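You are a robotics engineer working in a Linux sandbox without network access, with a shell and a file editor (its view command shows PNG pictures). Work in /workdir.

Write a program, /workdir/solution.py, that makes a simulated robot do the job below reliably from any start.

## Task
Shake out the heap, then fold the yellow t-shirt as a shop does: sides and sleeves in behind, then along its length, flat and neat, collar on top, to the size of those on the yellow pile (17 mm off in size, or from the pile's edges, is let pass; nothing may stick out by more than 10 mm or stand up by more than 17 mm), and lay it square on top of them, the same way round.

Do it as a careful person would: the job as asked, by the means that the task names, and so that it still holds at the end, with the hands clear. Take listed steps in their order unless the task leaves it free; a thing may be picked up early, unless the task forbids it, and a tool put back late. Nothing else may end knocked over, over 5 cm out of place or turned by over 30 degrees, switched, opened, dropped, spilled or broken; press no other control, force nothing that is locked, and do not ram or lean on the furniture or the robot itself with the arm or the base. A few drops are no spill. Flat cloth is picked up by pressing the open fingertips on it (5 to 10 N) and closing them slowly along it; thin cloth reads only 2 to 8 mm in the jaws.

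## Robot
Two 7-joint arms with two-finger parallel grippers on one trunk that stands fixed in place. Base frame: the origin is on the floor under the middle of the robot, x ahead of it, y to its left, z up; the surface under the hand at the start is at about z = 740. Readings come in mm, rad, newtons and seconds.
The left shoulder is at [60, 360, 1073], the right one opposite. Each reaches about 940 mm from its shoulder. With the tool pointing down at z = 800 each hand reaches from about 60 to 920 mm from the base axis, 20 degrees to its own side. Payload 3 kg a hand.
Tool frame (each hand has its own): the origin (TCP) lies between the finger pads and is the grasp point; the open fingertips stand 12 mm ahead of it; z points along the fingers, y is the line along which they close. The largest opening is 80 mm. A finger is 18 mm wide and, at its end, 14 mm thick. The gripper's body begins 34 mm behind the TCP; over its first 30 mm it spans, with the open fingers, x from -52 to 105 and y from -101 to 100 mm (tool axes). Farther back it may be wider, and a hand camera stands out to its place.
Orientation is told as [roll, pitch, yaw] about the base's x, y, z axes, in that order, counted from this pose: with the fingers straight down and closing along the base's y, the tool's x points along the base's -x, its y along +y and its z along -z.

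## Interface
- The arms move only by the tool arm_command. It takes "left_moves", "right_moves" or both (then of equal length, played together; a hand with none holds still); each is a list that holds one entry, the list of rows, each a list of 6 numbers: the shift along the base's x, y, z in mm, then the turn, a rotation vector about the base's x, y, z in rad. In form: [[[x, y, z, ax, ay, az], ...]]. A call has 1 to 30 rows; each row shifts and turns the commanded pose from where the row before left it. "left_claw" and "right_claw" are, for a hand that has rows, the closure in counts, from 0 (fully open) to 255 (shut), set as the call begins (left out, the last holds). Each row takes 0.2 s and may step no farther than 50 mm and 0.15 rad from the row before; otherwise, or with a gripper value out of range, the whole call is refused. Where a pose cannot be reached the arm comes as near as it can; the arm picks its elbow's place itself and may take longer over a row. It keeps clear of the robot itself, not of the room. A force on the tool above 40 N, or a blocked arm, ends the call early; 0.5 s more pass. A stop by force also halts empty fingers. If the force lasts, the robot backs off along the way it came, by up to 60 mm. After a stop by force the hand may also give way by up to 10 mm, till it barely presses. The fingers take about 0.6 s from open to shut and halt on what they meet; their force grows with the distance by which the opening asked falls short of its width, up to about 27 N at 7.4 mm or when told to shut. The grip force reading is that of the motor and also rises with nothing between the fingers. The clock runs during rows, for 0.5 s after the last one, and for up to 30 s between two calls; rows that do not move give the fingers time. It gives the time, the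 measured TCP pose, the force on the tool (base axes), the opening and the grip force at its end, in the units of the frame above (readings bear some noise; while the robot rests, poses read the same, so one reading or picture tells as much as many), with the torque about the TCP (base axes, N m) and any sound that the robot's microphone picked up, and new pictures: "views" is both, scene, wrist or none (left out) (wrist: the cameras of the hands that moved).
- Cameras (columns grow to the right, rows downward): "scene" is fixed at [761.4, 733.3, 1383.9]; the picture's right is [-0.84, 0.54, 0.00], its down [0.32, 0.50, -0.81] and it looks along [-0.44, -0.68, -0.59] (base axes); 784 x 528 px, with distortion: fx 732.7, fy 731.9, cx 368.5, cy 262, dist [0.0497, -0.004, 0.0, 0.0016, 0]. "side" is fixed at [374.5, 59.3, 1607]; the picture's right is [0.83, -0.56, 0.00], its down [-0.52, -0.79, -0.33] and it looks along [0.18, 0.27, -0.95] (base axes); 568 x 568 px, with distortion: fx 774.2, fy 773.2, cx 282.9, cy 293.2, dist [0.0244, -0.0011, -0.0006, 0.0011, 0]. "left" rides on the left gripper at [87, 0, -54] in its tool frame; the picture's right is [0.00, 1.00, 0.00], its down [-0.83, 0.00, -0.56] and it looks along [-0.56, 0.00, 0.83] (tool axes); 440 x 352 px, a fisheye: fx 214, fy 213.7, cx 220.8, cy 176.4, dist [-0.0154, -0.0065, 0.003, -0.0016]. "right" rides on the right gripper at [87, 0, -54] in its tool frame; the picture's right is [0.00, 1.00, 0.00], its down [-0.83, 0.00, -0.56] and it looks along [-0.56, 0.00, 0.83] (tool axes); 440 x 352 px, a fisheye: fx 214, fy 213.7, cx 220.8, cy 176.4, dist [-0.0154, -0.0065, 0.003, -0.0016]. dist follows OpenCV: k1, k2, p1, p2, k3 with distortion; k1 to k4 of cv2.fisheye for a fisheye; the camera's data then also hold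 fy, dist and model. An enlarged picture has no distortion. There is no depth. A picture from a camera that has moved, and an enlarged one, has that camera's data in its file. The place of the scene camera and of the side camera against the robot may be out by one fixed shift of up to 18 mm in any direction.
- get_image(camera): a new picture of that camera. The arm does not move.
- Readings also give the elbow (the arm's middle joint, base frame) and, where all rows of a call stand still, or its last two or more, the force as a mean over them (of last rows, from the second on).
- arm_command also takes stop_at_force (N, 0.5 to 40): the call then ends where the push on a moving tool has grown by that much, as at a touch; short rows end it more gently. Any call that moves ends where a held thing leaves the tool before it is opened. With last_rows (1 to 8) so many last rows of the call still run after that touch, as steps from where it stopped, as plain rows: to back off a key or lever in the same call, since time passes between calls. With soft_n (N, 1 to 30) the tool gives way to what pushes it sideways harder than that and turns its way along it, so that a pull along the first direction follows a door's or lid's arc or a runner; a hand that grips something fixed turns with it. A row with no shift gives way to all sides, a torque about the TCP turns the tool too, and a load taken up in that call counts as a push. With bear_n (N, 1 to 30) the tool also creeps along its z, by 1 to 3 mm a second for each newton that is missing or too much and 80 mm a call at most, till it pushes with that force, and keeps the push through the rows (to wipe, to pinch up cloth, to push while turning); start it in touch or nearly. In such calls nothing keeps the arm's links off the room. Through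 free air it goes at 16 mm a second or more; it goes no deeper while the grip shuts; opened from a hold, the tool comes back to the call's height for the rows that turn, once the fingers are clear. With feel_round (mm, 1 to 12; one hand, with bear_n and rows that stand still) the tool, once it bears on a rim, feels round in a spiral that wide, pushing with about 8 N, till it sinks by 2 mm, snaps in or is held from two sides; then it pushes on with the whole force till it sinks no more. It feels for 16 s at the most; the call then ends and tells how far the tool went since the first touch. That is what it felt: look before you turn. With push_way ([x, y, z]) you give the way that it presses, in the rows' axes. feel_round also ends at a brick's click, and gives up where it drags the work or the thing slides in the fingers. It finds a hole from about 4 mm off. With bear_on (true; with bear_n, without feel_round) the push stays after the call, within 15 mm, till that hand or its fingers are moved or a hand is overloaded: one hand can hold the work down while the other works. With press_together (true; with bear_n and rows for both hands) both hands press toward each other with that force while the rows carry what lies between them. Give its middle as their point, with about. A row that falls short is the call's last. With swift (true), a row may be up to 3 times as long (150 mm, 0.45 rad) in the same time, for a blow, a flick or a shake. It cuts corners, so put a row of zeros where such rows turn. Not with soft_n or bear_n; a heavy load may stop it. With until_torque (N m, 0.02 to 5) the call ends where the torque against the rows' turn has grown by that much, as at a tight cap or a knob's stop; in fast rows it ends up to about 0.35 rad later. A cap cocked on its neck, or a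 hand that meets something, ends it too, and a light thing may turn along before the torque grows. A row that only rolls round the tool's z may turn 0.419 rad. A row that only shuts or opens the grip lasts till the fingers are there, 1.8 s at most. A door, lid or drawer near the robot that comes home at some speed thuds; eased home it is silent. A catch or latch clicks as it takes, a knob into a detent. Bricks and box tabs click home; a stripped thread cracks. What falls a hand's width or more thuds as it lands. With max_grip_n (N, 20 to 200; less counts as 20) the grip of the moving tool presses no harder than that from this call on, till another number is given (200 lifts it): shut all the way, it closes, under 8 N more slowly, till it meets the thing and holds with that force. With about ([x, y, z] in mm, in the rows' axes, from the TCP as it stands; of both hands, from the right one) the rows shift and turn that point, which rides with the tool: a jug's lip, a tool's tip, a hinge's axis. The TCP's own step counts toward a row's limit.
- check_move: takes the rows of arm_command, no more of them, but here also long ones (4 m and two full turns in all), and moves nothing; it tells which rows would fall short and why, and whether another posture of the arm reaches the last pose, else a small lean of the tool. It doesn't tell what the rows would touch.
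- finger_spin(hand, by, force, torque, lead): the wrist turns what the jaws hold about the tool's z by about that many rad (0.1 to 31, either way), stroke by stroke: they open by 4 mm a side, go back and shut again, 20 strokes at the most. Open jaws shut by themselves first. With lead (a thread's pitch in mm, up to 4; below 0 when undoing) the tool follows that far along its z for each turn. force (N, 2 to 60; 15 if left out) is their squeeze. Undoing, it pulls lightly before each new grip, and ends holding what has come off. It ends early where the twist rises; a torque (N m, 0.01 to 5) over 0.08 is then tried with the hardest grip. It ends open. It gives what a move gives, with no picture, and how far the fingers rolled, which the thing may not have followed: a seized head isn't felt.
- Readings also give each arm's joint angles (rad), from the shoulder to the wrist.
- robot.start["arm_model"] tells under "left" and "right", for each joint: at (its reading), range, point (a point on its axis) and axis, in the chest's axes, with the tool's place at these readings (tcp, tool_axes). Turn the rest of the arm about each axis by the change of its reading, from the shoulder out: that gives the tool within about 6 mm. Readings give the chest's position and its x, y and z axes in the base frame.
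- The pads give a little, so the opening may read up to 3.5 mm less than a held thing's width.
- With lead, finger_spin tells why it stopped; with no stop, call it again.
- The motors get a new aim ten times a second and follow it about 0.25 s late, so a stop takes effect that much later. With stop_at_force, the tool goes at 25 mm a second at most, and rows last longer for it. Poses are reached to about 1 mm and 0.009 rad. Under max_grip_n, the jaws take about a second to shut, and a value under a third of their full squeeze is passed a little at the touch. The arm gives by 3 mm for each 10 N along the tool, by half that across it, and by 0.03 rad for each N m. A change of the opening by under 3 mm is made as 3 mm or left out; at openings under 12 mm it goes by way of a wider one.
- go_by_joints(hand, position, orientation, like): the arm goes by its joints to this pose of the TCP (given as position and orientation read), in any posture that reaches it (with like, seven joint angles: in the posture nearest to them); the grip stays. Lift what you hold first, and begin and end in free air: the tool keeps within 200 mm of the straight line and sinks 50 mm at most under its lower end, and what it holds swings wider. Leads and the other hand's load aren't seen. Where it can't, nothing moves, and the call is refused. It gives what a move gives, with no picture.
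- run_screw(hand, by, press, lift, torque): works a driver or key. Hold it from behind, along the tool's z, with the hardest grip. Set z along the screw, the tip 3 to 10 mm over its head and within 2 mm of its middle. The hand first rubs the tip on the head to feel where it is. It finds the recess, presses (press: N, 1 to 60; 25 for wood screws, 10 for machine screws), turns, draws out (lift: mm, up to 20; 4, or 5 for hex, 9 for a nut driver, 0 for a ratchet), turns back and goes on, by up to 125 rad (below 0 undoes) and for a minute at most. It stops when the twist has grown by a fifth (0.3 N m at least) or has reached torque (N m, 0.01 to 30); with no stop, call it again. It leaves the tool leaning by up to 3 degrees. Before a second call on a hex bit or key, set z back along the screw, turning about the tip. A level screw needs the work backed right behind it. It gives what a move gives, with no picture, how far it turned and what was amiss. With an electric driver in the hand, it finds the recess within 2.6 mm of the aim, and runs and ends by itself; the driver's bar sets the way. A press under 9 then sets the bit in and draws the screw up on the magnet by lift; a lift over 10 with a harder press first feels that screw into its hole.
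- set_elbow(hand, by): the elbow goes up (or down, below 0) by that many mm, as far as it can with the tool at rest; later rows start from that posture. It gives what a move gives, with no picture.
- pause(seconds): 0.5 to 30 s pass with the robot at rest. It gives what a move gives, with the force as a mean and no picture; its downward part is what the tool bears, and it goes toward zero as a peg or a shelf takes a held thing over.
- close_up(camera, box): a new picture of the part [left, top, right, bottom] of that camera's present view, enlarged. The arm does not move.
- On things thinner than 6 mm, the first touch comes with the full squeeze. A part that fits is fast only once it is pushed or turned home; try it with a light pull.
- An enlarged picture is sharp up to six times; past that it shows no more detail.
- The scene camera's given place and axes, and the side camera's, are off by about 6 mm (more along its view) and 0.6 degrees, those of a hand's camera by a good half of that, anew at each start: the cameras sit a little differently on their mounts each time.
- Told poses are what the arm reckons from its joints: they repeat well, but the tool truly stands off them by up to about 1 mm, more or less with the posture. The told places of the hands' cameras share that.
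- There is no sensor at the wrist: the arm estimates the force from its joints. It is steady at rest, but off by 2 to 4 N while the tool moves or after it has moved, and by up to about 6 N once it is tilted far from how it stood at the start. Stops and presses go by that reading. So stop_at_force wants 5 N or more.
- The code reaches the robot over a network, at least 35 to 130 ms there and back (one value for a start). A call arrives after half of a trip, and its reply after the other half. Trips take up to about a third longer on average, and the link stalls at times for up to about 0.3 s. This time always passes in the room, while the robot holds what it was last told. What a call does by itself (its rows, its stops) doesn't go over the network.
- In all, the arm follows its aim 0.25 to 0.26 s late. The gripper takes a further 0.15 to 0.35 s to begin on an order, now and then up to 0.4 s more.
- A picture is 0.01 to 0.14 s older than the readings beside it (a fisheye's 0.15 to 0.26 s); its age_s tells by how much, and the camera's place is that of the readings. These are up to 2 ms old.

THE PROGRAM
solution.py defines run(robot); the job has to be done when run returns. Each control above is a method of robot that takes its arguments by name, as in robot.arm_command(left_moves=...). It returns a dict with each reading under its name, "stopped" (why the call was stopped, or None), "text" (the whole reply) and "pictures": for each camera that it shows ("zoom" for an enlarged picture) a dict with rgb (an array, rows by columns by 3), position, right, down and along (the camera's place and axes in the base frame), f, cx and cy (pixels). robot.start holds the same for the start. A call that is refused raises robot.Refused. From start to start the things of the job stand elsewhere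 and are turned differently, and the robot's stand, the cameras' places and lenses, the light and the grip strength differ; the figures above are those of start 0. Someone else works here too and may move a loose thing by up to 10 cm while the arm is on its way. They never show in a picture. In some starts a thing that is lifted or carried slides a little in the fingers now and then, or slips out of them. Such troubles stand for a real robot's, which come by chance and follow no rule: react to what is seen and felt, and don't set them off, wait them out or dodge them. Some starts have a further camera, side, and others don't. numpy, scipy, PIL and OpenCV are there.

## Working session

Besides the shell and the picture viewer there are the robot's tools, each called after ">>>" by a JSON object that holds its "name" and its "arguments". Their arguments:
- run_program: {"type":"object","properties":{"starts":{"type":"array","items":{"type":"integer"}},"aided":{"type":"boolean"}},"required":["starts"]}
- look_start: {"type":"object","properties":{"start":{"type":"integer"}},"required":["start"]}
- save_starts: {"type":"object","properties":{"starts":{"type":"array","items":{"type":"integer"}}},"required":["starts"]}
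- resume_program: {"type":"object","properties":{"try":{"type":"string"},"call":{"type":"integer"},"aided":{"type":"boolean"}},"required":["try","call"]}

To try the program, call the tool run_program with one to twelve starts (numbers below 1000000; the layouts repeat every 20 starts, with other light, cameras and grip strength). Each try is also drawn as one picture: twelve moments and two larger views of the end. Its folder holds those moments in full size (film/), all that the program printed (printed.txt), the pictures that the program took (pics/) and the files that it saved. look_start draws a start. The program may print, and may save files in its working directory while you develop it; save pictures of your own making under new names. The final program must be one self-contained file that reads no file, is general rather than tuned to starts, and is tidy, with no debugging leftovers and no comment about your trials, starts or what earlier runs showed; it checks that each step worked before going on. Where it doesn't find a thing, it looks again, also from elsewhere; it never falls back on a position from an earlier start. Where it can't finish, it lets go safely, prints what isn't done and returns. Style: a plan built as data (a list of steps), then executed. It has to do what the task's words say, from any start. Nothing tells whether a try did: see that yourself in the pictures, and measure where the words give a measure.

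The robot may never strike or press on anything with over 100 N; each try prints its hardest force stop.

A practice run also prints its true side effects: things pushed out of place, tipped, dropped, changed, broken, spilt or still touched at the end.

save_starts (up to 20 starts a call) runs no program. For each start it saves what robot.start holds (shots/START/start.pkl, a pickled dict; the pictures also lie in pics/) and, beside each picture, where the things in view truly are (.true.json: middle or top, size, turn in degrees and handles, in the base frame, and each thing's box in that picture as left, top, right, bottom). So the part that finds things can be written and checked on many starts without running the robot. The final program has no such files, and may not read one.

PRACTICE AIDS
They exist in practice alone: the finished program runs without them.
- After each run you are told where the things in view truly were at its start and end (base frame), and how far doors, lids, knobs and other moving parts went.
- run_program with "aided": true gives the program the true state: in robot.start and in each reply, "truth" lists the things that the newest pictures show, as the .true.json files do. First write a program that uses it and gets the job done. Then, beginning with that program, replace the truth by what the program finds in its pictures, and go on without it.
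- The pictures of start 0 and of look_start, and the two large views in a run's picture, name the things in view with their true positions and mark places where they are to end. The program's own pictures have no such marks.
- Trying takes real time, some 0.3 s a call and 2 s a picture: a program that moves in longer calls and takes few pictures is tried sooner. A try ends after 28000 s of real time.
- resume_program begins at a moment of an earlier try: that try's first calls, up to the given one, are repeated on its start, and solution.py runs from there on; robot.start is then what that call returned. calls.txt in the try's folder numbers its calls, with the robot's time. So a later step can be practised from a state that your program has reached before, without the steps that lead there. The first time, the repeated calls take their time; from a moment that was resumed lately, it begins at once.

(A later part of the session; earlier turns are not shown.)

```bash
cd /workdir && ls && cat build.sh && cat params.py && wc -l core.py logic.py harness.py expt.py && cat core.py
```

```text
build.sh
core.py
dev.py
ends.py
exp.py
exp12.py
expt.py
fl.py
harness.py
hemtest.py
ids.py
kin.py
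last2.py
lg.sh
lib0.py
logic.py
mkids.py
mkstates.py
mock.py
mont.py
old
params.py
params_023.py
pics
prof.py
runs
shots
sl.py
sn.py
snaps.py
solution.py
start0
states.pkl
stv.py
t1.py
t2.py
t3.py
tmp
wp.py
python3 mkids.py > ids.py; cat core.py logic.py harness.py expt.py ids.py params.py > solution.py
# lay: du,dv,slant,opening,creep,more
LA=(13,15,0,42,14,22); PA=(38,(-82,-25,30),23,56); PB=(44,(-82,-38,2,42),21,36)
P=dict(moves=9,attempts=1,wall=3500,trueface=False,lay=LA,hv=38,hfin=-12,hrise=-15,shalf=(101,95),chest=89,srise=5,len=241,ld=(11,15),cend=21,single=False,pat=PA,stereo=True,
  over=228,path=((205,210,5),(115,125,12),(40,53,20),(0,30,25)))
A=dict(hfin=-12); B=dict(hfin=-27); C=dict(hfin=-27,single=True); Q=dict(pat=PB)
VARIANTS={0:A,1:B,2:C,3:{**A,**Q},4:{**B,**Q},8:{**C,**Q},11:A,12:B,13:C,14:{**A,**Q},18:{**B,**Q},100:{**C,**Q}}
P['exp']=1
  456 core.py
  602 logic.py
   79 harness.py
   20 expt.py
 1157 total
"""Shakes out a t-shirt, folds it as a shop does and lays it on the pile.

Lengths are in mm and angles in degrees. Cloth is taken by closing the fingertips along it, and
the left hand's camera looks down on the result after every move.
"""
import itertools

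import cv2
import numpy as np
from scipy.ndimage import median_filter, uniform_filter1d
from scipy.optimize import least_squares
from scipy.spatial import cKDTree
from scipy.spatial.transform import Rotation

HANDS = ("left", "right")
SIDE = {"left": 1, "right": -1}
SHOULDER = {"left": np.array([60.0, 360.0, 1073.0]), "right": np.array([60.0, -360.0, 1073.0])}
DOWN = np.diag([-1.0, 1.0, -1.0])
STILL = [0.0] * 6
TABLE = 740.0
TABLE_EDGE = 246.0
CLOTH = TABLE + 3
PILE_TOP = TABLE + 42
PILE_RIM = PILE_TOP - 8
PINCH_Z = TABLE + 14.3


class Trouble(Exception):
    """A step did not work."""


class Miss(Trouble):
    """A grip did not take; the step can be done again."""


def need(ok, why, kind=Trouble):
    if not ok:
        raise kind(why)


# ---------------------------------------------------------------- plane geometry

def unit(v):
    return np.asarray(v, float) / max(np.linalg.norm(v), 1e-9)


def apart(a, b):
    return np.linalg.norm(np.subtract(a, b), axis=-1)


def heading(degrees):
    return np.array([np.cos(np.radians(degrees)), np.sin(np.radians(degrees))])


def azimuth(v):
    v = np.asarray(v)
    return np.degrees(np.arctan2(v[..., 1], v[..., 0]))


def left_of(v):
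    return np.array([-v[1], v[0]])


def off_segment(point, a, b):
    return apart(point, a + unit(b - a) * np.clip((point - a) @ unit(b - a), 0, apart(a, b)))


def wrap(degrees, about=0.0, period=360.0):
    return about + (degrees - about + period / 2) % period - period / 2


def at(xy, z):
    xy = np.asarray(xy, float)
    return np.concatenate([xy, np.full(xy.shape[:-1] + (1,), float(z))], -1)


class Frame:
    """Place of a shape on the table: v runs along it, u to its right."""

    def __init__(self, origin, along):
        self.origin, self.v = np.asarray(origin, float), unit(along)
        self.u = -left_of(self.v)

    def world(self, uv):
        return self.origin + np.asarray(uv, float) @ [self.u, self.v]

    def local(self, xy):
        return (np.asarray(xy, float) - self.origin) @ np.array([self.u, self.v]).T


def mirrored(half):
    half = np.array(half, float)
    return np.vstack([half, half[::-1] * [-1, 1]])


def evenly(polygon, step):
    ring = np.vstack([polygon, polygon[:1]])
    run = np.r_[0, np.cumsum(apart(ring[1:], ring[:-1]))]
    s = np.arange(0, run[-1], step)
    return np.stack([np.interp(s, run, ring[:, k]) for k in range(2)], -1)


def area(outline):
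    return cv2.contourArea(outline.astype(np.float32), True)


def middle(outline):
    m = cv2.moments(outline.astype(np.float32))
    return np.array([m["m10"], m["m01"]]) / m["m00"]


SHIRT = mirrored([[161, 0], [161, 258], [198, 250], [250, 322], [135, 395], [56, 430], [50, 442], [25, 433]])
BODY = np.array([p for p in evenly(SHIRT, 8.0) if p[1] < 235 or abs(p[0]) < 130])
FOLDED = mirrored([[30, -115], [78, -111], [86, -103], [91, 20], [91, 78], [84, 87], [58, 93], [48, 104], [25, 96]])


# ---------------------------------------------------------------- arms

def radius(hand, xy):
    return apart(xy, SHOULDER[hand][:2])


def outward(hand, xy):
    return unit(np.asarray(xy) - SHOULDER[hand][:2])


def leaned(lean):
    """Rotation that leans fingers pointing down toward a level vector, by its length in degrees."""
    return Rotation.from_rotvec(np.radians([lean[1], -lean[0], 0.0])).as_matrix()


def wrist_reach(hand, p, fingers):
    out = at(outward(hand, p[:2]), 0.0)
    side = unit(out - fingers * (out @ fingers))
    return np.linalg.norm(p - 210 * fingers - 88 * side - SHOULDER[hand])


def pose(hand, xy, z, yaw, lean=(0.0, 0.0)):
    """Tool pose; the fingers lean as far as a distant or a cramped place calls for."""
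    p, out = at(xy, z), outward(hand, xy)
    cramped = np.clip((280 - radius(hand, xy)) / 3.5, 0, 20) * np.clip((1000 - z) / 150, 0, 1)
    for extra in range(0, 42, 2):
        tilt = leaned(np.asarray(lean) + (extra - cramped) * out)
        if wrist_reach(hand, p, -tilt[:, 2]) < 709:
            break
    return p, tilt @ Rotation.from_euler("z", yaw, degrees=True).as_matrix() @ DOWN


def easy_yaw(hand, xy, line, turn=0.0):
    """The yaw with the jaws closing along line that leaves the wrist most room for a later turn."""
    return wrap(azimuth(line) - 90, azimuth(outward(hand, xy)) - 45 * SIDE[hand] - turn / 2, 180)


def counts(opening):
    return int(round(255 * (1 - opening / 80)))


def difference(a, b):
    return np.r_[b[0] - a[0], Rotation.from_matrix(b[1] @ a[1].T).as_rotvec()]


def spaced(stations, step):
    """Evenly timed stations along a list of them, the first left out. A station is {hand: pose}."""
    legs = [{h: difference(a[h], b[h]) for h in b} for a, b in zip(stations, stations[1:])]
    cost = [max(max(np.linalg.norm(d[:3]) / step, np.linalg.norm(d[3:]) / 0.13, 1e-6) for d in leg.values())
            for leg in legs]
    clock = np.r_[0, np.cumsum(cost)]
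    out = []
    for t in np.linspace(0, clock[-1], int(np.ceil(clock[-1])) + 1)[1:]:
        i = min(np.searchsorted(clock, t, side="right") - 1, len(cost) - 1)
        part = (t - clock[i]) / cost[i]
        out.append({h: (stations[i][h][0] + part * d[:3],
                        Rotation.from_rotvec(part * d[3:]).as_matrix() @ stations[i][h][1])
                    for h, d in legs[i].items()})
    return out


def chain(model, angles):
    """Tool place, tool axes and elbow place at these joint angles, in the chest's axes."""
    turn, shift, joints = np.eye(3), np.zeros(3), []
    for axis, point, by in zip(model["axis"], np.array(model["point"]), np.subtract(angles, model["at"])):
        joints.append(turn @ point + shift)
        step = cv2.Rodrigues(unit(axis) * by)[0]
        turn, shift = turn @ step, shift + turn @ (point - step @ point)
    return turn @ model["tcp"] + shift, turn @ np.transpose(model["tool_axes"]), joints[3]


def posture(model, hand, goal, swing):
    """Joint angles for a tool pose with the elbow up and swung outward by about swing mm."""
    chest = at((0, 0), SHOULDER[hand][2])
    out = outward(hand, goal[0][:2])
    elbow = SHOULDER[hand] + at(SIDE[hand] * swing * left_of(out), 300.0)
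    low, high = np.transpose(model["range"]) + [[0.08], [-0.08]]

    def errors(angles):
        p, axes, e = chain(model, angles)
        return np.r_[p + chest - goal[0], 150 * (axes - goal[1]).ravel(), 0.03 * (e + chest - elbow)]

    seeds = [[-np.radians(azimuth(out) + SIDE[hand] * aside), 0.4, -np.radians(SIDE[hand] * aside), 2.0, 0, 0.8,
              SIDE[hand] * roll] for aside in (5, 50) for roll in (-2.3, 0.7)]
    fits = (least_squares(errors, np.clip(s, low, high), bounds=(low, high), max_nfev=40) for s in seeds)
    return min(fits, key=lambda r: r.cost).x


class Arms:
    """Moves the hands along poses and checks that they arrive."""

    def __init__(self, robot):
        self.robot = robot
        self.state = robot.start

    def now(self, hand):
        turn = Rotation.from_euler("xyz", self.state[hand + "_orientation"]).as_matrix()
        return np.array(self.state[hand + "_position"], float), turn @ DOWN

    def play(self, rows, opening=None, **options):
        """Runs each hand's rows; False if they were cut short."""
        if opening is not None:
            options.update({h + "_claw": counts(opening) for h in rows})
        for first in range(0, len(next(iter(rows.values()))), 30):
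            moves = {h + "_moves": [[list(map(float, r)) for r in rs[first:first + 30]]] for h, rs in rows.items()}
            self.state = self.robot.arm_command(**moves, **options)
            if self.state["stopped"] or "out of reach" in self.state["text"]:
                return False
        return True

    def miss(self, station):
        gaps = [difference(self.now(h), p) for h, p in station.items()]
        return max(np.linalg.norm(d[:3]) + 100 * np.linalg.norm(d[3:]) for d in gaps)

    def move(self, *legs, **options):
        """Each leg is (stations, mm per row). True if the hands got to the last station."""
        hands = list(legs[0][0][0])
        path = [{h: self.now(h) for h in hands}]
        for stations, step in legs:
            path += spaced([path[-1], *stations], step)
        for _ in range(4):
            rows = {h: [difference(a[h], b[h]) for a, b in zip(path, path[1:])] for h in hands}
            if self.play(rows, **options) or self.state["stopped"]:
                break
            k = min(int(np.argmin([self.miss(s) for s in path])) + 1, len(path) - 1)
            here = {h: self.now(h) for h in hands}
            path = [here, *spaced([here, path[k]], 40), *path[k + 1:]]
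        return self.miss(path[-1]) < 30

    def travel(self, hand, goal, swing=0.0):
        """Takes an empty hand through free air to a pose, in a posture with room to work."""
        if self.miss({hand: goal}) < 5:
            return True
        angles = posture(self.robot.start["arm_model"][hand], hand, goal, swing)
        turn = Rotation.from_matrix(goal[1] @ DOWN).as_euler("xyz")
        try:
            self.state = self.robot.go_by_joints(hand=hand, position=goal[0].tolist(), orientation=turn.tolist(),
                                                 like=angles.tolist())
        except self.robot.Refused:
            return self.move(([{hand: goal}], 48))
        return self.miss({hand: goal}) < 30

    def grip(self, hands, opening):
        self.play({h: [STILL] for h in hands}, opening)

    def holds(self, hands):
        return all(0.5 < self.state[h + "_opening"] < 25 for h in hands)

    def rise(self, hands, z=900.0, **options):
        self.move(([{h: (at(self.now(h)[0][:2], max(z, self.now(h)[0][2])), self.now(h)[1]) for h in hands}], 45),
                  **options)

    def let_go(self):
        """Opens the hands, lower down if they still hold cloth, and takes them up."""
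        for hand in HANDS:
            if self.state[hand + "_opening"] < 70:
                p, axes = self.now(hand)
                if self.holds([hand]) and p[2] > 870:
                    self.move(([{hand: (at(p[:2], 870), axes)}], 40))
                self.grip([hand], 50)
        self.rise(HANDS, 930)
        self.grip(HANDS, 80)


# ---------------------------------------------------------------- sight

CELL = 2.0
ORIGIN = np.array([TABLE_EDGE - 4, -200.0])
GRID = np.stack(np.meshgrid(np.arange(ORIGIN[0], 980, CELL), np.arange(ORIGIN[1], 860, CELL), indexing="ij"), -1)


def project(camera, points):
    d = np.asarray(points, float) - camera["position"]
    x, y, z = d @ camera["right"], d @ camera["down"], d @ camera["along"]
    if camera.get("model") == "fisheye":
        r = np.hypot(x, y) + 1e-9
        angle = np.arctan2(r, z)
        scale = angle * np.polyval([*camera["dist"][::-1], 1.0], angle ** 2) / r
    else:
        scale = 1 / np.maximum(z, 1.0)
    return np.stack([x * scale * camera["f"] + camera["cx"],
                     y * scale * camera.get("fy", camera["f"]) + camera["cy"]], -1)


class View:
    """A wide picture and enlarged parts of it, read on level planes."""

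    def __init__(self, picture, mount):
        self.axes = np.array([picture["right"], picture["down"], picture["along"]])
        self.eye = picture["position"] + mount @ self.axes
        self.pictures = []
        self.add(picture)

    def add(self, picture):
        self.pictures.append(dict(picture, position=self.eye))

    def colours(self, xy, z):
        out = np.zeros(xy.shape[:-1] + (3,), np.float32)
        for picture in self.pictures:
            uv = project(picture, at(xy, z)).astype(np.float32)
            size = np.array(picture["rgb"].shape[1::-1])
            inside = np.all((uv >= 1) & (uv <= size - 2), -1)
            out[inside] = cv2.remap(np.asarray(picture["rgb"], np.float32), uv, None, cv2.INTER_LINEAR)[inside]
        return out

    def yellow(self, z):
        r, g, b = np.moveaxis(cv2.GaussianBlur(self.colours(GRID, z), (0, 0), 0.7) + 4, -1, 0)
        return (((r - b) > 0.3 * (r + b)) & (r > 0.98 * g)).astype(np.uint8)

    def shade(self, xy, z=CLOTH):
        return np.log(self.colours(xy, z)[..., :2].sum(-1) + 8)


def filled(polygon):
    mask = np.zeros(GRID.shape[:2], np.uint8)
    return cv2.fillPoly(mask, [np.round((polygon - ORIGIN) / CELL)[:, ::-1].astype(np.int32)], 1)


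def outlines(mask, least=4000):
    """The large patches of a mask as smooth counter-clockwise outlines, a point every 2 mm."""
    fine = cv2.resize(cv2.GaussianBlur(mask.astype(np.float32), (0, 0), 0.8), None, fx=2, fy=2) > 0.45
    found = []
    for c in cv2.findContours(fine.astype(np.uint8), cv2.RETR_EXTERNAL, cv2.CHAIN_APPROX_NONE)[0]:
        ring = (c[:, 0, ::-1] - 0.5) * CELL / 2 + ORIGIN
        if abs(area(ring)) > least:
            ring = ring if area(ring) > 0 else ring[::-1]
            found.append(evenly(np.mean([np.roll(ring, k, 0) for k in range(-2, 3)], 0), 2.0))
    return found


def refit(frame, points, outline):
    """The frame moved a little, so that these of its points lie on the outline, and their gaps."""
    tree, centre = cKDTree(outline), points.mean(0)
    start = frame.world(centre)

    def moved(x):
        turned = Frame(start + x[:2] - 100, heading(azimuth(frame.v) + x[2] - 100))
        return Frame(turned.world(-centre), turned.v)

    fit = least_squares(lambda x: tree.query(moved(x).world(points))[0], [100.0] * 3, loss="cauchy", f_scale=4.0,
                        diff_step=4e-3, max_nfev=30)
    return moved(fit.x), fit.fun


def fit_shape(points, outline):
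    """The frame in which the points of a shape lie best on an outline, and their gaps."""
    inside = filled(outline)
    depth = cv2.distanceTransform(inside, cv2.DIST_L2, 3)
    gap = np.minimum(depth + cv2.distanceTransform(1 - inside, cv2.DIST_L2, 3), 8)
    places = np.argwhere(depth[::4, ::4] >= min(35, depth[::4, ::4].max())) * 4
    centre, tries = (points.min(0) + points.max(0)) / 2, []
    for angle in range(0, 360, 6):
        ring = np.round(Frame((0, 0), heading(angle)).world(points[::2] - centre) / CELL).astype(int)
        cells = np.clip(places[:, None] + ring, 0, np.array(gap.shape) - 1)
        cost = gap[cells[..., 0], cells[..., 1]].mean(1)
        placed = Frame(ORIGIN + CELL * places[np.argmin(cost)], heading(angle))
        tries.append((cost.min(), Frame(placed.world(-centre), placed.v)))
    fits = [refit(frame, points, outline) for _, frame in sorted(tries, key=lambda t: t[0])[:6]]
    return min(fits, key=lambda fit: np.log1p((fit[1] / 4) ** 2).sum())


def flank(frame, outline, side, v):
    """How far the outline reaches to one side of the frame's axis at v."""
    local = frame.local(outline)
    near = np.abs(local[:, 1] - v) < 4
    return (side * local[near, 0]).max() if near.any() else 0.0


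def end(frame, outline, way, u):
    """The v at which the outline ends, one way along the frame, at u."""
    local = frame.local(outline)
    near = np.abs(local[:, 0] - u) < max(4, np.abs(local[:, 0] - u).min() + 1)
    return way * (way * local[near, 1]).max()


def extreme(outline, way):
    return outline[np.argmax(outline @ way)]


def pointing(outline, tip):
    """The way in which a tip of the outline points."""
    i = int(np.argmin(apart(outline, tip)))
    way = unit(outline[(i + 20) % len(outline)] - outline[i - 20])
    return -left_of(way)


def corners(outline):
    turn = wrap(azimuth(np.roll(outline, -18, 0) - outline) - azimuth(outline - np.roll(outline, 18, 0)))
    peak = np.max([np.roll(turn, k) for k in range(-12, 13)], 0)
    return np.flatnonzero((turn == peak) & (turn > 45))


def stitched(view, outline):
    """Where a dark line of stitches runs along the outline."""
    along = np.roll(outline, -5, 0) - np.roll(outline, 5, 0)
    inward = along[:, ::-1] * [-1, 1] / np.maximum(apart(along, 0), 1)[:, None]
    shade = view.shade(outline + np.arange(3, 36)[:, None, None] * inward)
    dips = uniform_filter1d(np.minimum(shade[10:], shade[:-10]) - shade[5:-5], 9, axis=1, mode="wrap")
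    return median_filter(dips.max(0), 15, mode="wrap") > 0.045


def find_hem(view, outline):
    """Frame at the middle of a hem that lies flat, v into the shirt, or None."""
    sewn, count, found = stitched(view, outline), len(outline), [(0.58, None)]
    for i, j in itertools.permutations(corners(outline), 2):
        edge, width = (i + np.arange((j - i) % count)) % count, apart(outline[i], outline[j])
        frame = Frame((outline[i] + outline[j]) / 2, left_of(outline[j] - outline[i]))
        local = frame.local(outline)
        if 235 < width < 350 and len(edge) < 0.68 * width and np.abs(local[edge, 1]).max() < 28:
            sides = local[np.array([i - 40, i - 75, j + 40, j + 75]) % count]
            skew = np.abs(np.abs(sides[:, 0]) - width / 2) / np.maximum(sides[:, 1], 1)
            print("hem?", frame.origin, int(azimuth(frame.v)), int(width), skew, round(sewn[edge].mean(), 2))
            if local[:, 1].max() > 270:
                found.append((sewn[edge].mean() - 0.35 * skew.max(), frame))
    return max(found, key=lambda f: f[0])[1]


def neckline(view, collar, z):
    """How clearly the deep neckline of the shirt's front shows; the frame is at the back of the neck."""
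    u, best = np.linspace(-32, 32, 33), 0.0
    for aside, bend in itertools.product(range(-21, 22, 3), (62, 75, 92)):
        arcs = [np.stack([u + aside, v + u ** 2 / bend], -1) for v in np.arange(-75, -31, 0.5)]
        shade = view.shade(collar.world(arcs), z)
        best = max(best, np.median((shade[16:] + shade[:-16]) / 2 - shade[8:-8], axis=1).max())
    return best


def top_edge(view, frame, side, places, z):
    """How far the uppermost layer reaches to one side at these v: where the shade first drops."""
    u = np.arange(58.0, 130.0, 0.5)
    shade = np.mean([view.shade(frame.world(np.stack(np.meshgrid(side * u, places + dv), -1)), z)
                     for dv in range(-4, 5)], 0)
    drop = uniform_filter1d(shade[:, :-8] - shade[:, 8:], 3, axis=1)
    peaks = (drop[:, :-1] > 0.13) & (drop[:, :-1] >= drop[:, 1:])
    return median_filter(np.where(peaks.any(1), u[4 + peaks.argmax(1)], u[-1]), 3)


def clearance(pile, points):
    """Distance of points from the pile."""
    return np.linalg.norm(np.maximum(np.abs(pile.local(points)) - [100, 120], 0), axis=-1)
```

```bash
cd /workdir && cat logic.py
```

```text
# ---------------------------------------------------------------- the job

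class Job:
    """What is known so far."""

    def __init__(self, robot):
        self.robot, self.arms = robot, Arms(robot)
        self.pile = None            # middle of the pile's top shirt, v toward its collar
        self.place = None           # where the shirt is to lie for folding
        self.shirt = None           # middle of the shirt's hem, v toward its collar
        self.view = self.outline = None
        self.mount = np.zeros(3)    # how far the camera sits from its told place, in its own axes
        self.misses = 0             # pinches in a row that closed on nothing

    def look(self, centre, z=1170.0, turned=False):
        """Takes a picture from straight above a place."""
        out, way = outward("left", centre), -1 if turned else 1
        for back in range(0, 300, 20):
            eye = pose("left", centre + (85 * way - back) * out, z, azimuth(out) - 180 * turned, -20 * way * out)
            if turned or eye[1][:2, 2] @ out < -np.sin(np.radians(19 - back / 8)):
                break
        if min(self.arms.now(h)[0][2] for h in HANDS) < 875 or min(self.arms.state[h + "_opening"] for h in HANDS) < 70:
            self.arms.rise(HANDS, 880, opening=80)
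        self.arms.travel("right", pose("right", (330, -170), 1000, 30))
        need(self.arms.travel("left", eye), "the camera could not be brought over the table")
        self.view = View(self.robot.get_image(camera="left")["pictures"]["left"], self.mount)

    def enlarge(self, points, z):
        wide = self.view.pictures[0]
        uv, size = project(wide, at(points, z)), np.array(wide["rgb"].shape[1::-1])
        side = min(np.ptp(uv, axis=0).max() + 16, size.min() - 2)
        centre = np.clip((uv.min(0) + uv.max(0)) / 2, side / 2, size - side / 2)
        box = [int(x) for x in (*(centre - side / 2), *(centre + side / 2))]
        self.view.add(self.robot.close_up(camera="left", box=box)["pictures"]["zoom"])

    def beside_pile(self, z):
        """Outlines of the yellow cloth that is not the pile."""
        box = self.pile.world([[u, v] for u in (-112, 112) for v in (-132, 132)])
        eye = self.view.eye
        top = eye[:2] + (box - eye[:2]) * (eye[2] - z) / (eye[2] - PILE_TOP - 25)
        hidden = cv2.convexHull(np.vstack([box, top]).astype(np.float32))[:, 0]
        return outlines(self.view.yellow(z) * (1 - filled(hidden)), 7000)

    def see_shirt(self, centre=(520, 400), z=1170.0, plane=CLOTH):
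        """Finds the shirt's outline on the table; False if it is not there."""
        for spot in (centre, (450, 250)):
            self.look(np.array(spot, float), z)
            if self.beside_pile(plane):
                self.enlarge(max(self.beside_pile(plane), key=area), plane)
                self.outline = max(self.beside_pile(plane), key=area)
                return True
        return False

    def free_y(self):
        """The y beyond which the table is clear of the pile."""
        return max(self.pile.world([[u, v] for u in (-100, 100) for v in (-120, 120)])[:, 1].max(), 110)


def piles_in_view(job):
    fits = [fit_shape(evenly(FOLDED, 6.0), o) for o in outlines(job.view.yellow(PILE_RIM), 20000)]
    return sorted(((np.mean(gaps < 6), frame) for frame, gaps in fits), key=lambda f: -f[0])


def measure_pile(job, guess, turned=False):
    job.look(guess, 1080, turned)
    job.enlarge([guess + 190 * heading(a) for a in range(0, 360, 45)], PILE_RIM)
    for share, frame in piles_in_view(job):
        print("pile?", frame.origin, round(azimuth(frame.v), 1), round(share, 2))
        if share > 0.72 and apart(frame.origin, guess) < 140:
            job.pile = frame
            return True
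    return False


def find_pile(job):
    for spot in ((600, 130), (650, -30), (520, 400)):
        job.look(np.array(spot, float))
        if any(measure_pile(job, frame.origin) for _, frame in piles_in_view(job)):
            return set_camera(job)
    raise Trouble("the pile was not found")


def set_camera(job):
    """Seen with the hand turned half round, the pile is off by as much the other way."""
    first, axes = job.pile, job.view.axes
    if measure_pile(job, first.origin, turned=True) and apart(job.pile.origin, first.origin) < 25:
        shift = (job.pile.origin - first.origin) / 2
        job.mount = axes @ at(shift, 0)
        job.pile = Frame(first.origin + shift, first.v + job.pile.v)
        print("mount", job.mount)


def room(place, pile):
    """Margins by which a shirt in this place is clear and every grip on it is within reach."""
    edge = place.world(evenly(SHIRT, 25.0))
    hem, sleeve, start, finish = place.world([[-147, 14], [-235, 305], [-64, 10], [-64, 415]])
    camera = place.world([[-180, -15], [-180, 40]])
    return np.array([clearance(pile, edge).min() - 5, 1.5 * clearance(pile, camera).min() + 5,
                     edge[:, 0].min() - TABLE_EDGE, 790 - radius("right", hem), 860 - radius("right", start),
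                     862 - radius("right", finish), radius("left", sleeve) - 255,
                     785 - radius("left", place.world([147, 14]))])


def choose_place(pile):
    def shortfall(x):
        return np.r_[np.maximum(30 - room(Frame(x[:2], -heading(x[2])), pile), 0), 0.2 * (x[2] + 31)]

    x = least_squares(shortfall, [700.0, 310.0, -28.0], diff_step=1e-3).x
    return Frame(x[:2], -heading(x[2]))


# ---------------------------------------------------------------- pinching

def reachable(job, left, right):
    return (270 < radius("left", left) < 850 and radius("right", right) < 850 and radius("left", right) > 200
            and off_segment(right, SHOULDER["left"][:2], left) > 60
            and apart(left, right) > 220 and -15 < wrap(azimuth(left - right), 90) < 170
            and min(left[0], right[0]) > TABLE_EDGE and clearance(job.pile, [left, right]).min() > 10)


def closing_line(hand, xy, line):
    """Where the fingers have to lean, they close across the lean, so that both tips bear."""
    upright = pose(hand, xy, PINCH_Z, 0)[1][2, 2] < -0.9995
    return line if upright else left_of(outward(hand, xy))


def pinch(job, grips, opening, z=PINCH_Z, creep=None):
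    """Takes cloth with each hand; grips is {hand: (place, yaw, lean)}.

    While they close, the hands move on by creep, {hand: shift}, so that the inner finger stands still.
    """
    arms, hands = job.arms, list(grips)

    def level(above):
        station = {}
        for hand, (xy, yaw, lean) in grips.items():
            upright = -pose(hand, xy, z, yaw, lean)[1][2, 2]
            lift = 12 * (upright - 1) + 7 * np.sqrt(max(1 - upright ** 2, 0))
            station[hand] = pose(hand, xy, z + lift - 0.6 * min(job.misses, 2) + above, yaw, lean)
        return station

    for hand, (p, axes) in level(135).items():
        aside = unit(p - level(135)[hands[hands.index(hand) - 1]][0]) * 40
        swing = {"left": 170, "right": 60}[hand] if len(hands) > 1 else -60 * (radius(hand, p[:2]) < 335)
        need(arms.travel(hand, (p + aside, axes), swing), "a hand could not get over the cloth", Miss)
    arms.move(([level(50), level(14)], 40), ([level(0)], 8), opening=opening)
    need(arms.miss(level(0)) < 12, "a hand could not get to the cloth", Miss)
    if creep is None:
        arms.grip(hands, 0)
    else:
        arms.play({h: [[*creep[h] / 2, 0, 0, 0, 0]] * 2 + [STILL] * 2 for h in hands}, 0)
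    job.misses = 0 if arms.holds(hands) else job.misses + 1
    need(arms.holds(hands), "the fingers closed on nothing", Miss)


class Pair:
    """Both hands holding cloth, moved as the ends of a bar."""

    def __init__(self, job, left, right, lines, final, opening=52, z=PINCH_Z, vee=0.0, creep=None, tilt=0.0):
        self.arms = job.arms
        self.centre, self.width = (left + right) / 2, apart(left, right)
        self.angle = wrap(azimuth(left - right), 90)
        self.yaw, grips = {}, {}
        for hand, xy, line in zip(HANDS, (left, right), lines):
            if vee:
                self.yaw[hand] = self.angle - 90 - 90 * SIDE[hand]
            else:
                self.yaw[hand] = easy_yaw(hand, xy, closing_line(hand, xy, line), final - self.angle)
            grips[hand] = xy, self.yaw[hand], -SIDE[hand] * vee * heading(self.angle) + tilt * line
        self.vee = vee
        pinch(job, grips, opening, z, creep and dict(zip(HANDS, creep)))
        if creep:
            left, right = left + creep[0], right + creep[1]
            self.centre, self.width = (left + right) / 2, apart(left, right)

    def station(self, centre, z, angle=None, lean=(0.0, 0.0)):
        angle = self.angle if angle is None else angle
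        return {h: pose(h, centre + s * self.width / 2 * heading(angle), z, self.yaw[h] + angle - self.angle,
                        np.asarray(lean) - s * self.vee * heading(angle)) for h, s in SIDE.items()}

    def go(self, *legs):
        need(self.arms.move(*legs), "the hands were stopped on their way")
        need(self.arms.holds(HANDS), "the cloth slipped out of a hand")

    def hoist(self, centre, z, angle):
        way = [self.station(self.centre + (centre - self.centre) * f, 830 + (z - 830) * min(1, 1.25 * f),
                            self.angle + (angle - self.angle) * f) for f in np.linspace(0, 1, 7)]
        self.go((way, 48))

    def stretch(self, widest, angle):
        rows = int((widest - self.width) / 10)
        if rows > 0:
            self.arms.play({h: [[*(5 * s * heading(angle)), 0, 0, 0, 0]] * rows for h, s in SIDE.items()},
                           stop_at_force=6)
            taut = bool(self.arms.state["stopped"])
            self.width = apart(self.arms.now("left")[0], self.arms.now("right")[0]) - 15 * taut

    def shake(self, way):
        swing = np.r_[70 * way, -40, 0, 0, 0]
        self.arms.play({h: [swing, -swing] * 2 for h in HANDS}, swift=True)

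    def lay(self, finish, way, length, angle, z):
        """Lowers the hanging cloth while the hands move along way, so that it trails behind them."""
        path = [(-length - 70, length + 40), (10 - length, length - 30), (10 - 0.7 * length, 0.6 * length),
                (-90, 65), (0, z - TABLE)]
        stations = [self.station(finish + along * way, TABLE + height, angle) for along, height in path]
        self.go((stations[:1], 48), (stations[1:], 40))

    def release(self, opening=46):
        self.arms.play({h: [STILL, STILL, [0, 0, 30, 0, 0, 0], [0, 0, 45, 0, 0, 0], [0, 0, 48, 0, 0, 0]]
                        for h in HANDS}, opening)

    def ends(self):
        return [self.arms.now(h)[0][:2] for h in HANDS]


def tip_grip(job, tip):
    way = pointing(job.outline, tip)
    return tip - (16 + 13 * min(job.misses, 3)) * way, left_of(way)


def take_tips(job, left, right, final):
    places, lines = zip(*(tip_grip(job, tip) for tip in (left, right)))
    return Pair(job, *places, lines, final)


def tips_reachable(job, left, right):
    return reachable(job, *(tip_grip(job, tip)[0] for tip in (left, right)))


# ---------------------------------------------------------------- shaking out

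def draw_out(job, xy, line, z=PINCH_Z):
    """Shakes the shirt with one hand and draws it out on the table."""
    arms = job.arms
    yaw = easy_yaw("left", xy, closing_line("left", xy, line))
    pinch(job, {"left": (xy, yaw, (0, 0))}, 52, z)
    first, last = np.array([470, job.free_y() + 60]), np.array([520, job.free_y() + 480])

    def way(*points):
        return [{"left": pose("left", p, height, yaw)} for p, height in points]

    need(arms.move((way((xy, z + 145), (first + [10, 70], 1290)), 48)), "the shirt could not be lifted")
    arms.play({"left": [[0, 0, -100, 0, 0, 0], [0, 0, 100, 0, 0, 0]] * 2}, swift=True)
    need(arms.holds(["left"]), "the shirt slipped out of the hand")
    path = [(first + (last - first) * f, height) for f, height in ((0, 1190), (0.25, 1030), (0.65, 850), (1, 765))]
    need(arms.move((way(*path), 48)), "the shirt could not be laid down")
    arms.grip(["left"], 60)
    return [last]


def hang(job, tip):
    return draw_out(job, *tip_grip(job, tip))


def take_off(job):
    return draw_out(job, job.pile.world([0, 65]), job.pile.u, PILE_TOP + 19 - job.misses)


def spread(job, left, right):
    """Shakes the shirt by two tips and lays it with these tips away from the robot."""
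    pair = take_tips(job, left, right, 90)
    widest = min(pair.width + 70, 480)
    centre = np.array([400, job.free_y() + 35 + widest / 2])
    pair.hoist(centre, 1190, 90)
    pair.stretch(widest, 90)
    pair.shake(heading(0))
    pair.lay(np.array([635, job.free_y() + 35 + pair.width / 2]), heading(0), 320, 90, 775)
    pair.release()
    return pair.ends()


def trail_hem(job, left, right):
    """Shakes the shirt by its sleeves and lays it with the hem away from the robot."""
    place = job.place
    angle = wrap(azimuth(place.u), 90)
    pair = take_tips(job, left, right, angle)
    pair.hoist(place.world([0, 150]), 1130, angle)
    pair.stretch(min(pair.width + 90, 470), angle)
    pair.shake(place.v)
    pair.lay(place.world([0, 325]), place.v, 305, angle, 765)
    pair.release()
    return pair.ends()


def hem_grips(job, hem):
    ends = [extreme(job.outline[np.abs(hem.local(job.outline)[:, 1]) < 60], s * hem.u - hem.v) for s in (1, -1)]
    along = unit(ends[0] - ends[1])
    du, dv = np.array(P["lay"][:2]) + 5 * min(job.misses, 2)
    return [p - du * s * along + dv * left_of(along) for p, s in zip(ends, (1, -1))]


def lay_flat(job, left, right):
    """Shakes the shirt by the corners of its hem and lays it in its place."""
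    place = job.place
    angle = wrap(azimuth(place.u), 90)
    along = unit(left - right)
    du, dv, slant, w, creep, more = P["lay"]
    lines = [-s * np.cos(np.radians(slant)) * along + np.sin(np.radians(slant)) * left_of(along) for s in (1, -1)]
    pair = Pair(job, left, right, lines, angle, w, creep=[line * creep for line in lines] if creep else None)
    pair.width += more
    pair.hoist(place.world([0, 370]), 1215, angle)
    pair.stretch(278, angle)
    pair.shake(place.v)
    pair.lay(place.world([0, 15]), -place.v, 425, angle, 757)
    pair.release(50)
    return pair.ends()


def lies_flat(job):
    """Frame of the shirt if it lies spread out whole, else None."""
    if area(job.outline) < 0.78 * area(SHIRT):
        return None
    frame, gaps = fit_shape(BODY, job.outline)
    print("flat?", frame.origin, round(azimuth(frame.v)), round(np.mean(gaps < 10), 2), round(np.mean(gaps < 18), 2))
    return frame if np.mean(gaps < 18) > 0.85 else None


def collar_of(frame, outline):
    return Frame(frame.world([0, end(frame, outline, 1, 0)]), frame.v)


def face_up(job, shirt):
    collar = collar_of(shirt, job.outline)
    job.enlarge(collar.world([[-80, -103], [80, -103], [-80, 17], [80, 17]]), CLOTH)
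    return neckline(job.view, collar, CLOTH) > 0.075


def sleeves(job, frame, high=0.35):
    """The outermost tips of the sleeves, the one at the frame's right first."""
    upper = job.outline[frame.local(job.outline)[:, 1] > 190]
    return [extreme(upper, s * frame.u + high * frame.v) for s in (1, -1)] if len(upper) else []


def in_reach(job, points):
    """Which of these points the left hand can take alone."""
    points = np.reshape(points, (-1, 2))
    return points[(clearance(job.pile, points) > 20) & (points[:, 0] > TABLE_EDGE)
                  & (np.abs(radius("left", points) - 555) < 295)]


def farthest(job, point):
    free = in_reach(job, job.outline)
    need(len(free), "the shirt is out of reach")
    return free[np.argmax(apart(free, point))]


def by_tips(job, move, tips):
    """The move with two tips, in whichever order the hands can take them."""
    for left, right in sorted((tips, tips[::-1]), key=lambda t: t[1][1]) if len(tips) == 2 else ():
        if tips_reachable(job, left, right):
            yield move, left, right


def good_moves(job, shirt, done, ends):
    """Moves that open the shirt further, with their grips, the best first.

    done lists the moves since the shirt last hung from one hand, and ends where the last one let go.
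    """
    outline, last = job.outline, done[-1] if done else None
    hem = find_hem(job.view, outline) if last not in (hang, lay_flat) else None
    frames = [shirt or job.place] if last is lay_flat else [frame for frame in (shirt, hem) if frame]
    if len(done) < 8 and done[-3:] != [lay_flat, trail_hem, lay_flat]:
        grips = hem and hem_grips(job, hem)
        if hem and reachable(job, *grips):
            yield lay_flat, *grips
        for frame, high in itertools.product(frames, (0.35, -0.1)):
            yield from by_tips(job, trail_hem, sleeves(job, frame, high))
        if hem and reachable(job, *grips[::-1]):
            yield lay_flat, *grips[::-1]

    tips = [tip for frame in frames for tip in sleeves(job, frame)]
    tips.sort(key=lambda p: -apart(p, middle(outline)))
    if last is hang:
        first = farthest(job, farthest(job, ends[0]))
        tips = [farthest(job, first)]
        if apart(first, tips[0]) > 300:
            yield from by_tips(job, spread, [first, tips[0]])
    elif last and not tips:
        way = unit(ends[0] - ends[1])
        held = [extreme(outline[apart(outline, p) < apart(outline, p).min() + 55], s * way)
                for p, s in zip(ends, (1, -1))]
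        tips = [*outline[corners(outline)], *(extreme(outline, s * left_of(way)) for s in (1, -1))]
        tips.sort(key=lambda p: -abs((p - held[0]) @ left_of(way)) - 0.25 * max(apart(held, p)))
        if area(outline) > 0.5 * area(SHIRT) and len(done) < 5:
            for kept in sorted(held, key=lambda p: -apart(p, tips[0])):
                yield from by_tips(job, trail_hem if apart(kept, tips[0]) > 400 else spread, [kept, tips[0]])
    yield hang, [*in_reach(job, tips), farthest(job, middle(outline))][0]


def next_move(job, done, ends):
    """The next move with its grips; None once the shirt lies face down in its place."""
    found = job.see_shirt()
    if job.view.yellow(PILE_RIM)[filled(job.pile.world(0.85 * FOLDED)) > 0].mean() < 0.8:
        find_pile(job)
        found = job.see_shirt()
    job.place = choose_place(job.pile)
    if not found:
        return (take_off,)
    shirt = lies_flat(job)
    if shirt is not None and done[-1:] == [lay_flat]:
        if face_up(job, shirt):
            side = shirt.world([-flank(shirt, job.outline, -1, 275), 275]), extreme(job.outline, -shirt.u - shirt.v)
            return (spread, *side) if tips_reachable(job, *side) else (hang, sleeves(job, shirt)[0])
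        if room(shirt, job.pile).min() > -15:
            job.shirt = shirt
            return None
    return next(good_moves(job, shirt, done, ends))


def shake_out(job):
    done, ends = [], None
    for _ in range(P["moves"]):
        choice = next_move(job, done, ends)
        if choice is None:
            return
        move, *grips = choice
        print("MOVE", move.__name__, *grips)
        try:
            ends = move(job, *grips)
            done = [] if move is take_off else [hang] if move is hang else done + [move]
        except Trouble as trouble:
            print("Trying again:", trouble)
            job.arms.let_go()
            done = done if 0 < job.misses < 3 else []
    raise Trouble("the shirt did not come to lie flat")


# ---------------------------------------------------------------- folding

def profile(job, side, places):
    return np.array([flank(job.shirt, job.outline, side, v) for v in places])


def follow(job, still):
    """Looks at the shirt again and moves its frame with these points of its outline."""
    shirt = job.shirt
    need(job.see_shirt(shirt.world([0, 220]), 1130), "the shirt is not in sight")
    job.shirt, gaps = refit(shirt, still, job.outline)
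    print("prof", *[np.round(profile(job, s, (15, 40, 80, 120, 160, 200, 240, 280, 320, 360, 390))).astype(int)
                    for s in (1, -1)], "moved", shirt.local(job.shirt.world([[0, 0], [0, 430]])).ravel(), round(np.mean(gaps < 8), 2))
    need(np.mean(gaps < 8) > 0.5, "the shirt is in disorder")


def turn_over(job, start, finish, low, high, lean=20):
    """Takes an edge of the cloth at the height low and carries it along an arch to the height high."""
    arms, way = job.arms, unit(finish - start)
    yaw = easy_yaw("left", start, way)
    pinch(job, {"left": (start, yaw, (0, 0))}, 42, low, {"left": 21 * way})
    start = start + 21 * way
    arch = [{"left": pose("left", start + (finish - start) * (1 - np.cos(np.pi * f)) / 2,
                          low + (high - low) * f + 0.425 * apart(start, finish) * np.sin(np.pi * f),
                          yaw, -lean * f * way)} for f in np.linspace(0.1, 1, 10)]
    need(arms.move((arch, 30)) and arms.holds(["left"]), "the cloth slipped out of the hand", Miss)
    arms.play({"left": [STILL, [*(way * 12), 10, 0, 0, 0], [*(way * 5), 45, 0, 0, 0]]}, 30)


def fold_in(job, side, start, finish, z):
    """Turns a point of the shirt's side over onto its back; u counts toward that side."""
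    print("fold", side, np.round(start), np.round(finish))
    still = job.shirt.local(job.outline)[::3]
    turn_over(job, *job.shirt.world(np.array([start, finish]) * [side, 1]), PINCH_Z, z)
    follow(job, still[(side * still[:, 0] < 55) | (still[:, 1] > 410) & (start[1] < 200)])
    need(flank(job.shirt, job.outline, side, start[1]) < (start[0] + finish[0]) / 2 + 30, "the cloth fell back", Miss)


def fold_sleeve(job, side):
    local = job.shirt.local(job.outline)
    local = local[(local[:, 1] > 200) & (local[:, 1] < 380)]
    v = np.clip(local[np.argmax(side * local[:, 0]), 1] - 10, 295, 320)
    edge, half = flank(job.shirt, job.outline, side, v) - 8, P["shalf"][side < 0]
    if side < 0:
        half += np.clip(0.7 * (P["chest"] - profile(job, 1, (260, 310, 360)).mean()), -8, 8)
    fold_in(job, side, (edge, v), (2 * half - edge, v + P['srise']), 768 if side > 0 else 774)


def fold_side(job, side):
    v = end(job.shirt, job.outline, -1, side * 120) + P["hv"]
    edge = flank(job.shirt, job.outline, side, v) - 10
    fold_in(job, side, (edge, v), (P["hfin"], v + P["hrise"]), 764 if side > 0 else 769)
    need(profile(job, side, np.arange(30, 390, 20)).max() < 115, "a side is not folded in")


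def fold_length(job):
    shirt, outline, places = job.shirt, job.outline, np.arange(30, 390, 20)
    axis = np.polyfit(places, (profile(job, 1, places) - profile(job, -1, places)) / 2, 1)
    strip = Frame(shirt.world([axis[1], 0]), shirt.v + axis[0] * shirt.u)
    crease = strip.local(outline)[:, 1].max() - P["len"]
    if P["single"]:
        start = end(strip, outline, -1, 0) + 12
        turn_over(job, *strip.world([[0, start], [0, 2 * crease - start]]), 758, 782, 0)
    else:
        starts = [end(strip, outline, -1, u) + d for u, d in zip((46, -46), P["ld"])]
        left, right = strip.world([[54, starts[0]], [-54, starts[1]]])
        first, last = strip.world([[0, np.mean(starts) + 22], [0, 2 * crease - np.mean(starts)]])
        pair = Pair(job, left, right, [strip.v] * 2, 0, 44, 757, 14, [22 * strip.v] * 2, 4)
        arch = []
        for f in np.linspace(0.1, 1, 10):
            pair.vee = 14 + 6 * f
            arch.append(pair.station(first + (last - first) * (1 - np.cos(np.pi * f)) / 2,
                                     757 + 23 * f + 140 * np.sin(np.pi * f)))
        pair.go((arch, 30))
        job.arms.grip(HANDS, 36)
        off = [pair.station(last + 10 * strip.v, 792), pair.station(last + 10 * strip.v, 840)]
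        pair.width += 110
        job.arms.move(([*off, pair.station(last - 30 * strip.v, 890)], 30))
    need(job.see_shirt(strip.world([0, crease + 110]), 1080, TABLE + 12), "the shirt is not in sight")
    local = strip.local(job.outline)
    print("packet in strip frame", local.min(0), local.max(0), "crease", round(crease), "collar", round(crease + P["len"]))
    job.shirt = Frame(middle(job.outline), strip.v)
    width, length = np.ptp(job.shirt.local(job.outline), axis=0)
    print("packet", round(width), round(length), *[profile(job, s, np.arange(-90, 90, 25)).round() for s in (1, -1)])
    need(165 < width < 220 and 195 < length < 255, "the folded shirt is not of the pile's size")


def stack(job):
    packet, outline, places = job.shirt, job.outline, np.arange(-80, 70, 10)
    shift = np.median(profile(job, 1, places) - profile(job, -1, places)) / 2
    left, right = [packet.world([shift + u, end(packet, outline, -1, shift + u) + 10]) for u in (64, -64)]
    need(measure_pile(job, job.pile.origin), "the pile is not where it was")
    pile = job.pile
    angle = wrap(azimuth(pile.v) + 90, 90)
    pair = Pair(job, left, right, [packet.v] * 2, angle, 50, 759.5, 8)
    finish = pile.world([-2, -114 + P["cend"]])
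    up, over, z = pair.centre + 150 * packet.v, finish + P["over"] * pile.v, PILE_TOP + 250
    lift = [pair.station(pair.centre + along * packet.v, height) for along, height in ((20, 810), (110, 920))]
    lift += [pair.station(up + (over - up) * f, z, pair.angle + (angle - pair.angle) * f) for f in np.linspace(0, 1, 5)]
    pair.go((lift, 30))
    path = P["path"]
    pair.go(([pair.station(finish + along * pile.v, PILE_TOP + height, angle, lean * pile.v)
              for along, height, lean in path], 25))
    job.arms.play({h: [STILL, [*(-15 * pile.v), 10, 0, 0, 0], [*(-10 * pile.v), 45, 0, 0, 0]] for h in HANDS}, 40)
    job.arms.play({h: [[*(-20 * s * pile.u), 30, 0, 0, 0]] * 3 for h, s in SIDE.items()})


def pat(job):
    """Presses the air out of the shirt with the open fingertips."""
    arms, pile = job.arms, job.pile
    yaw = easy_yaw("right", pile.origin, pile.u)
    pu, pvs, depth, opening = P["pat"]
    places = pile.world([(pu * s * (-1) ** k, v) for k, v in enumerate(pvs) for s in (1, -1)])
    need(arms.travel("left", pose("left", (450, 450), 1050, 0))
         and arms.travel("right", pose("right", places[0], PILE_TOP + 135, yaw)), "a hand could not get over the pile")
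    for xy in places:
        above, down = ({"right": pose("right", xy, PILE_TOP + height, yaw)} for height in (66, depth))
        arms.move(([above], 45), ([down], 16), opening=opening)
        arms.move(([above], 45))


def inspect(job):
    pile = job.pile
    job.look(pile.origin, 1080)
    job.enlarge([pile.origin + 190 * heading(a) for a in range(0, 360, 45)], PILE_TOP)
    outline = min(outlines(job.view.yellow(PILE_TOP + 10)), key=lambda o: apart(middle(o), pile.origin))
    local = pile.local(outline)
    low, high = local.min(0), local.max(0)
    sides = [np.median([flank(pile, outline, s, v) for v in range(-90, 80, 10)]) for s in (1, -1)]
    print("final", low, high, "sides", np.round(sides))
    print("neck", round(neckline(job.view, collar_of(pile, outline), PILE_TOP + 25), 3))
    need(max(high[0] - sides[0], -low[0] - sides[1]) < 10, "something sticks out")
    need((np.maximum(-low, high) < [108, 128]).all() and (high - low < [205, 245]).all(), "it is not square on the pile")


PLAN = [
    ("find the pile", find_pile, ()),
    ("shake the shirt out and lay it face down", shake_out, ()),
    ("fold the first sleeve in", fold_sleeve, (1,)),
    ("fold the first side in", fold_side, (1,)),
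    ("fold the second sleeve in", fold_sleeve, (-1,)),
    ("fold the second side in", fold_side, (-1,)),
    ("fold the shirt along its length", fold_length, ()),
    ("lay it on the pile, collar on top", stack, ()),
    ("pat it flat", pat, ()),
    ("check that it lies square", inspect, ()),
]


def perform(job, words, step, arguments):
    """Does one step of the plan, again after a missed grip; False if the shirt has to be shaken out anew."""
    for missed in range(3):
        try:
            if missed:
                follow(job, job.shirt.local(job.outline)[::3])
            step(job, *arguments)
            return True
        except Trouble as trouble:
            print(f"Could not {words}: {trouble}.")
            job.arms.let_go()
            if not isinstance(trouble, Miss):
                break
    return False


def run(robot):
    job, left = Job(robot), PLAN
    for _ in range(P["attempts"]):
        left = list(itertools.dropwhile(lambda step: perform(job, *step), PLAN[job.pile is not None:]))
        if not left:
            return
    print("Not done:", "; ".join(words for words, _, _ in left))
```

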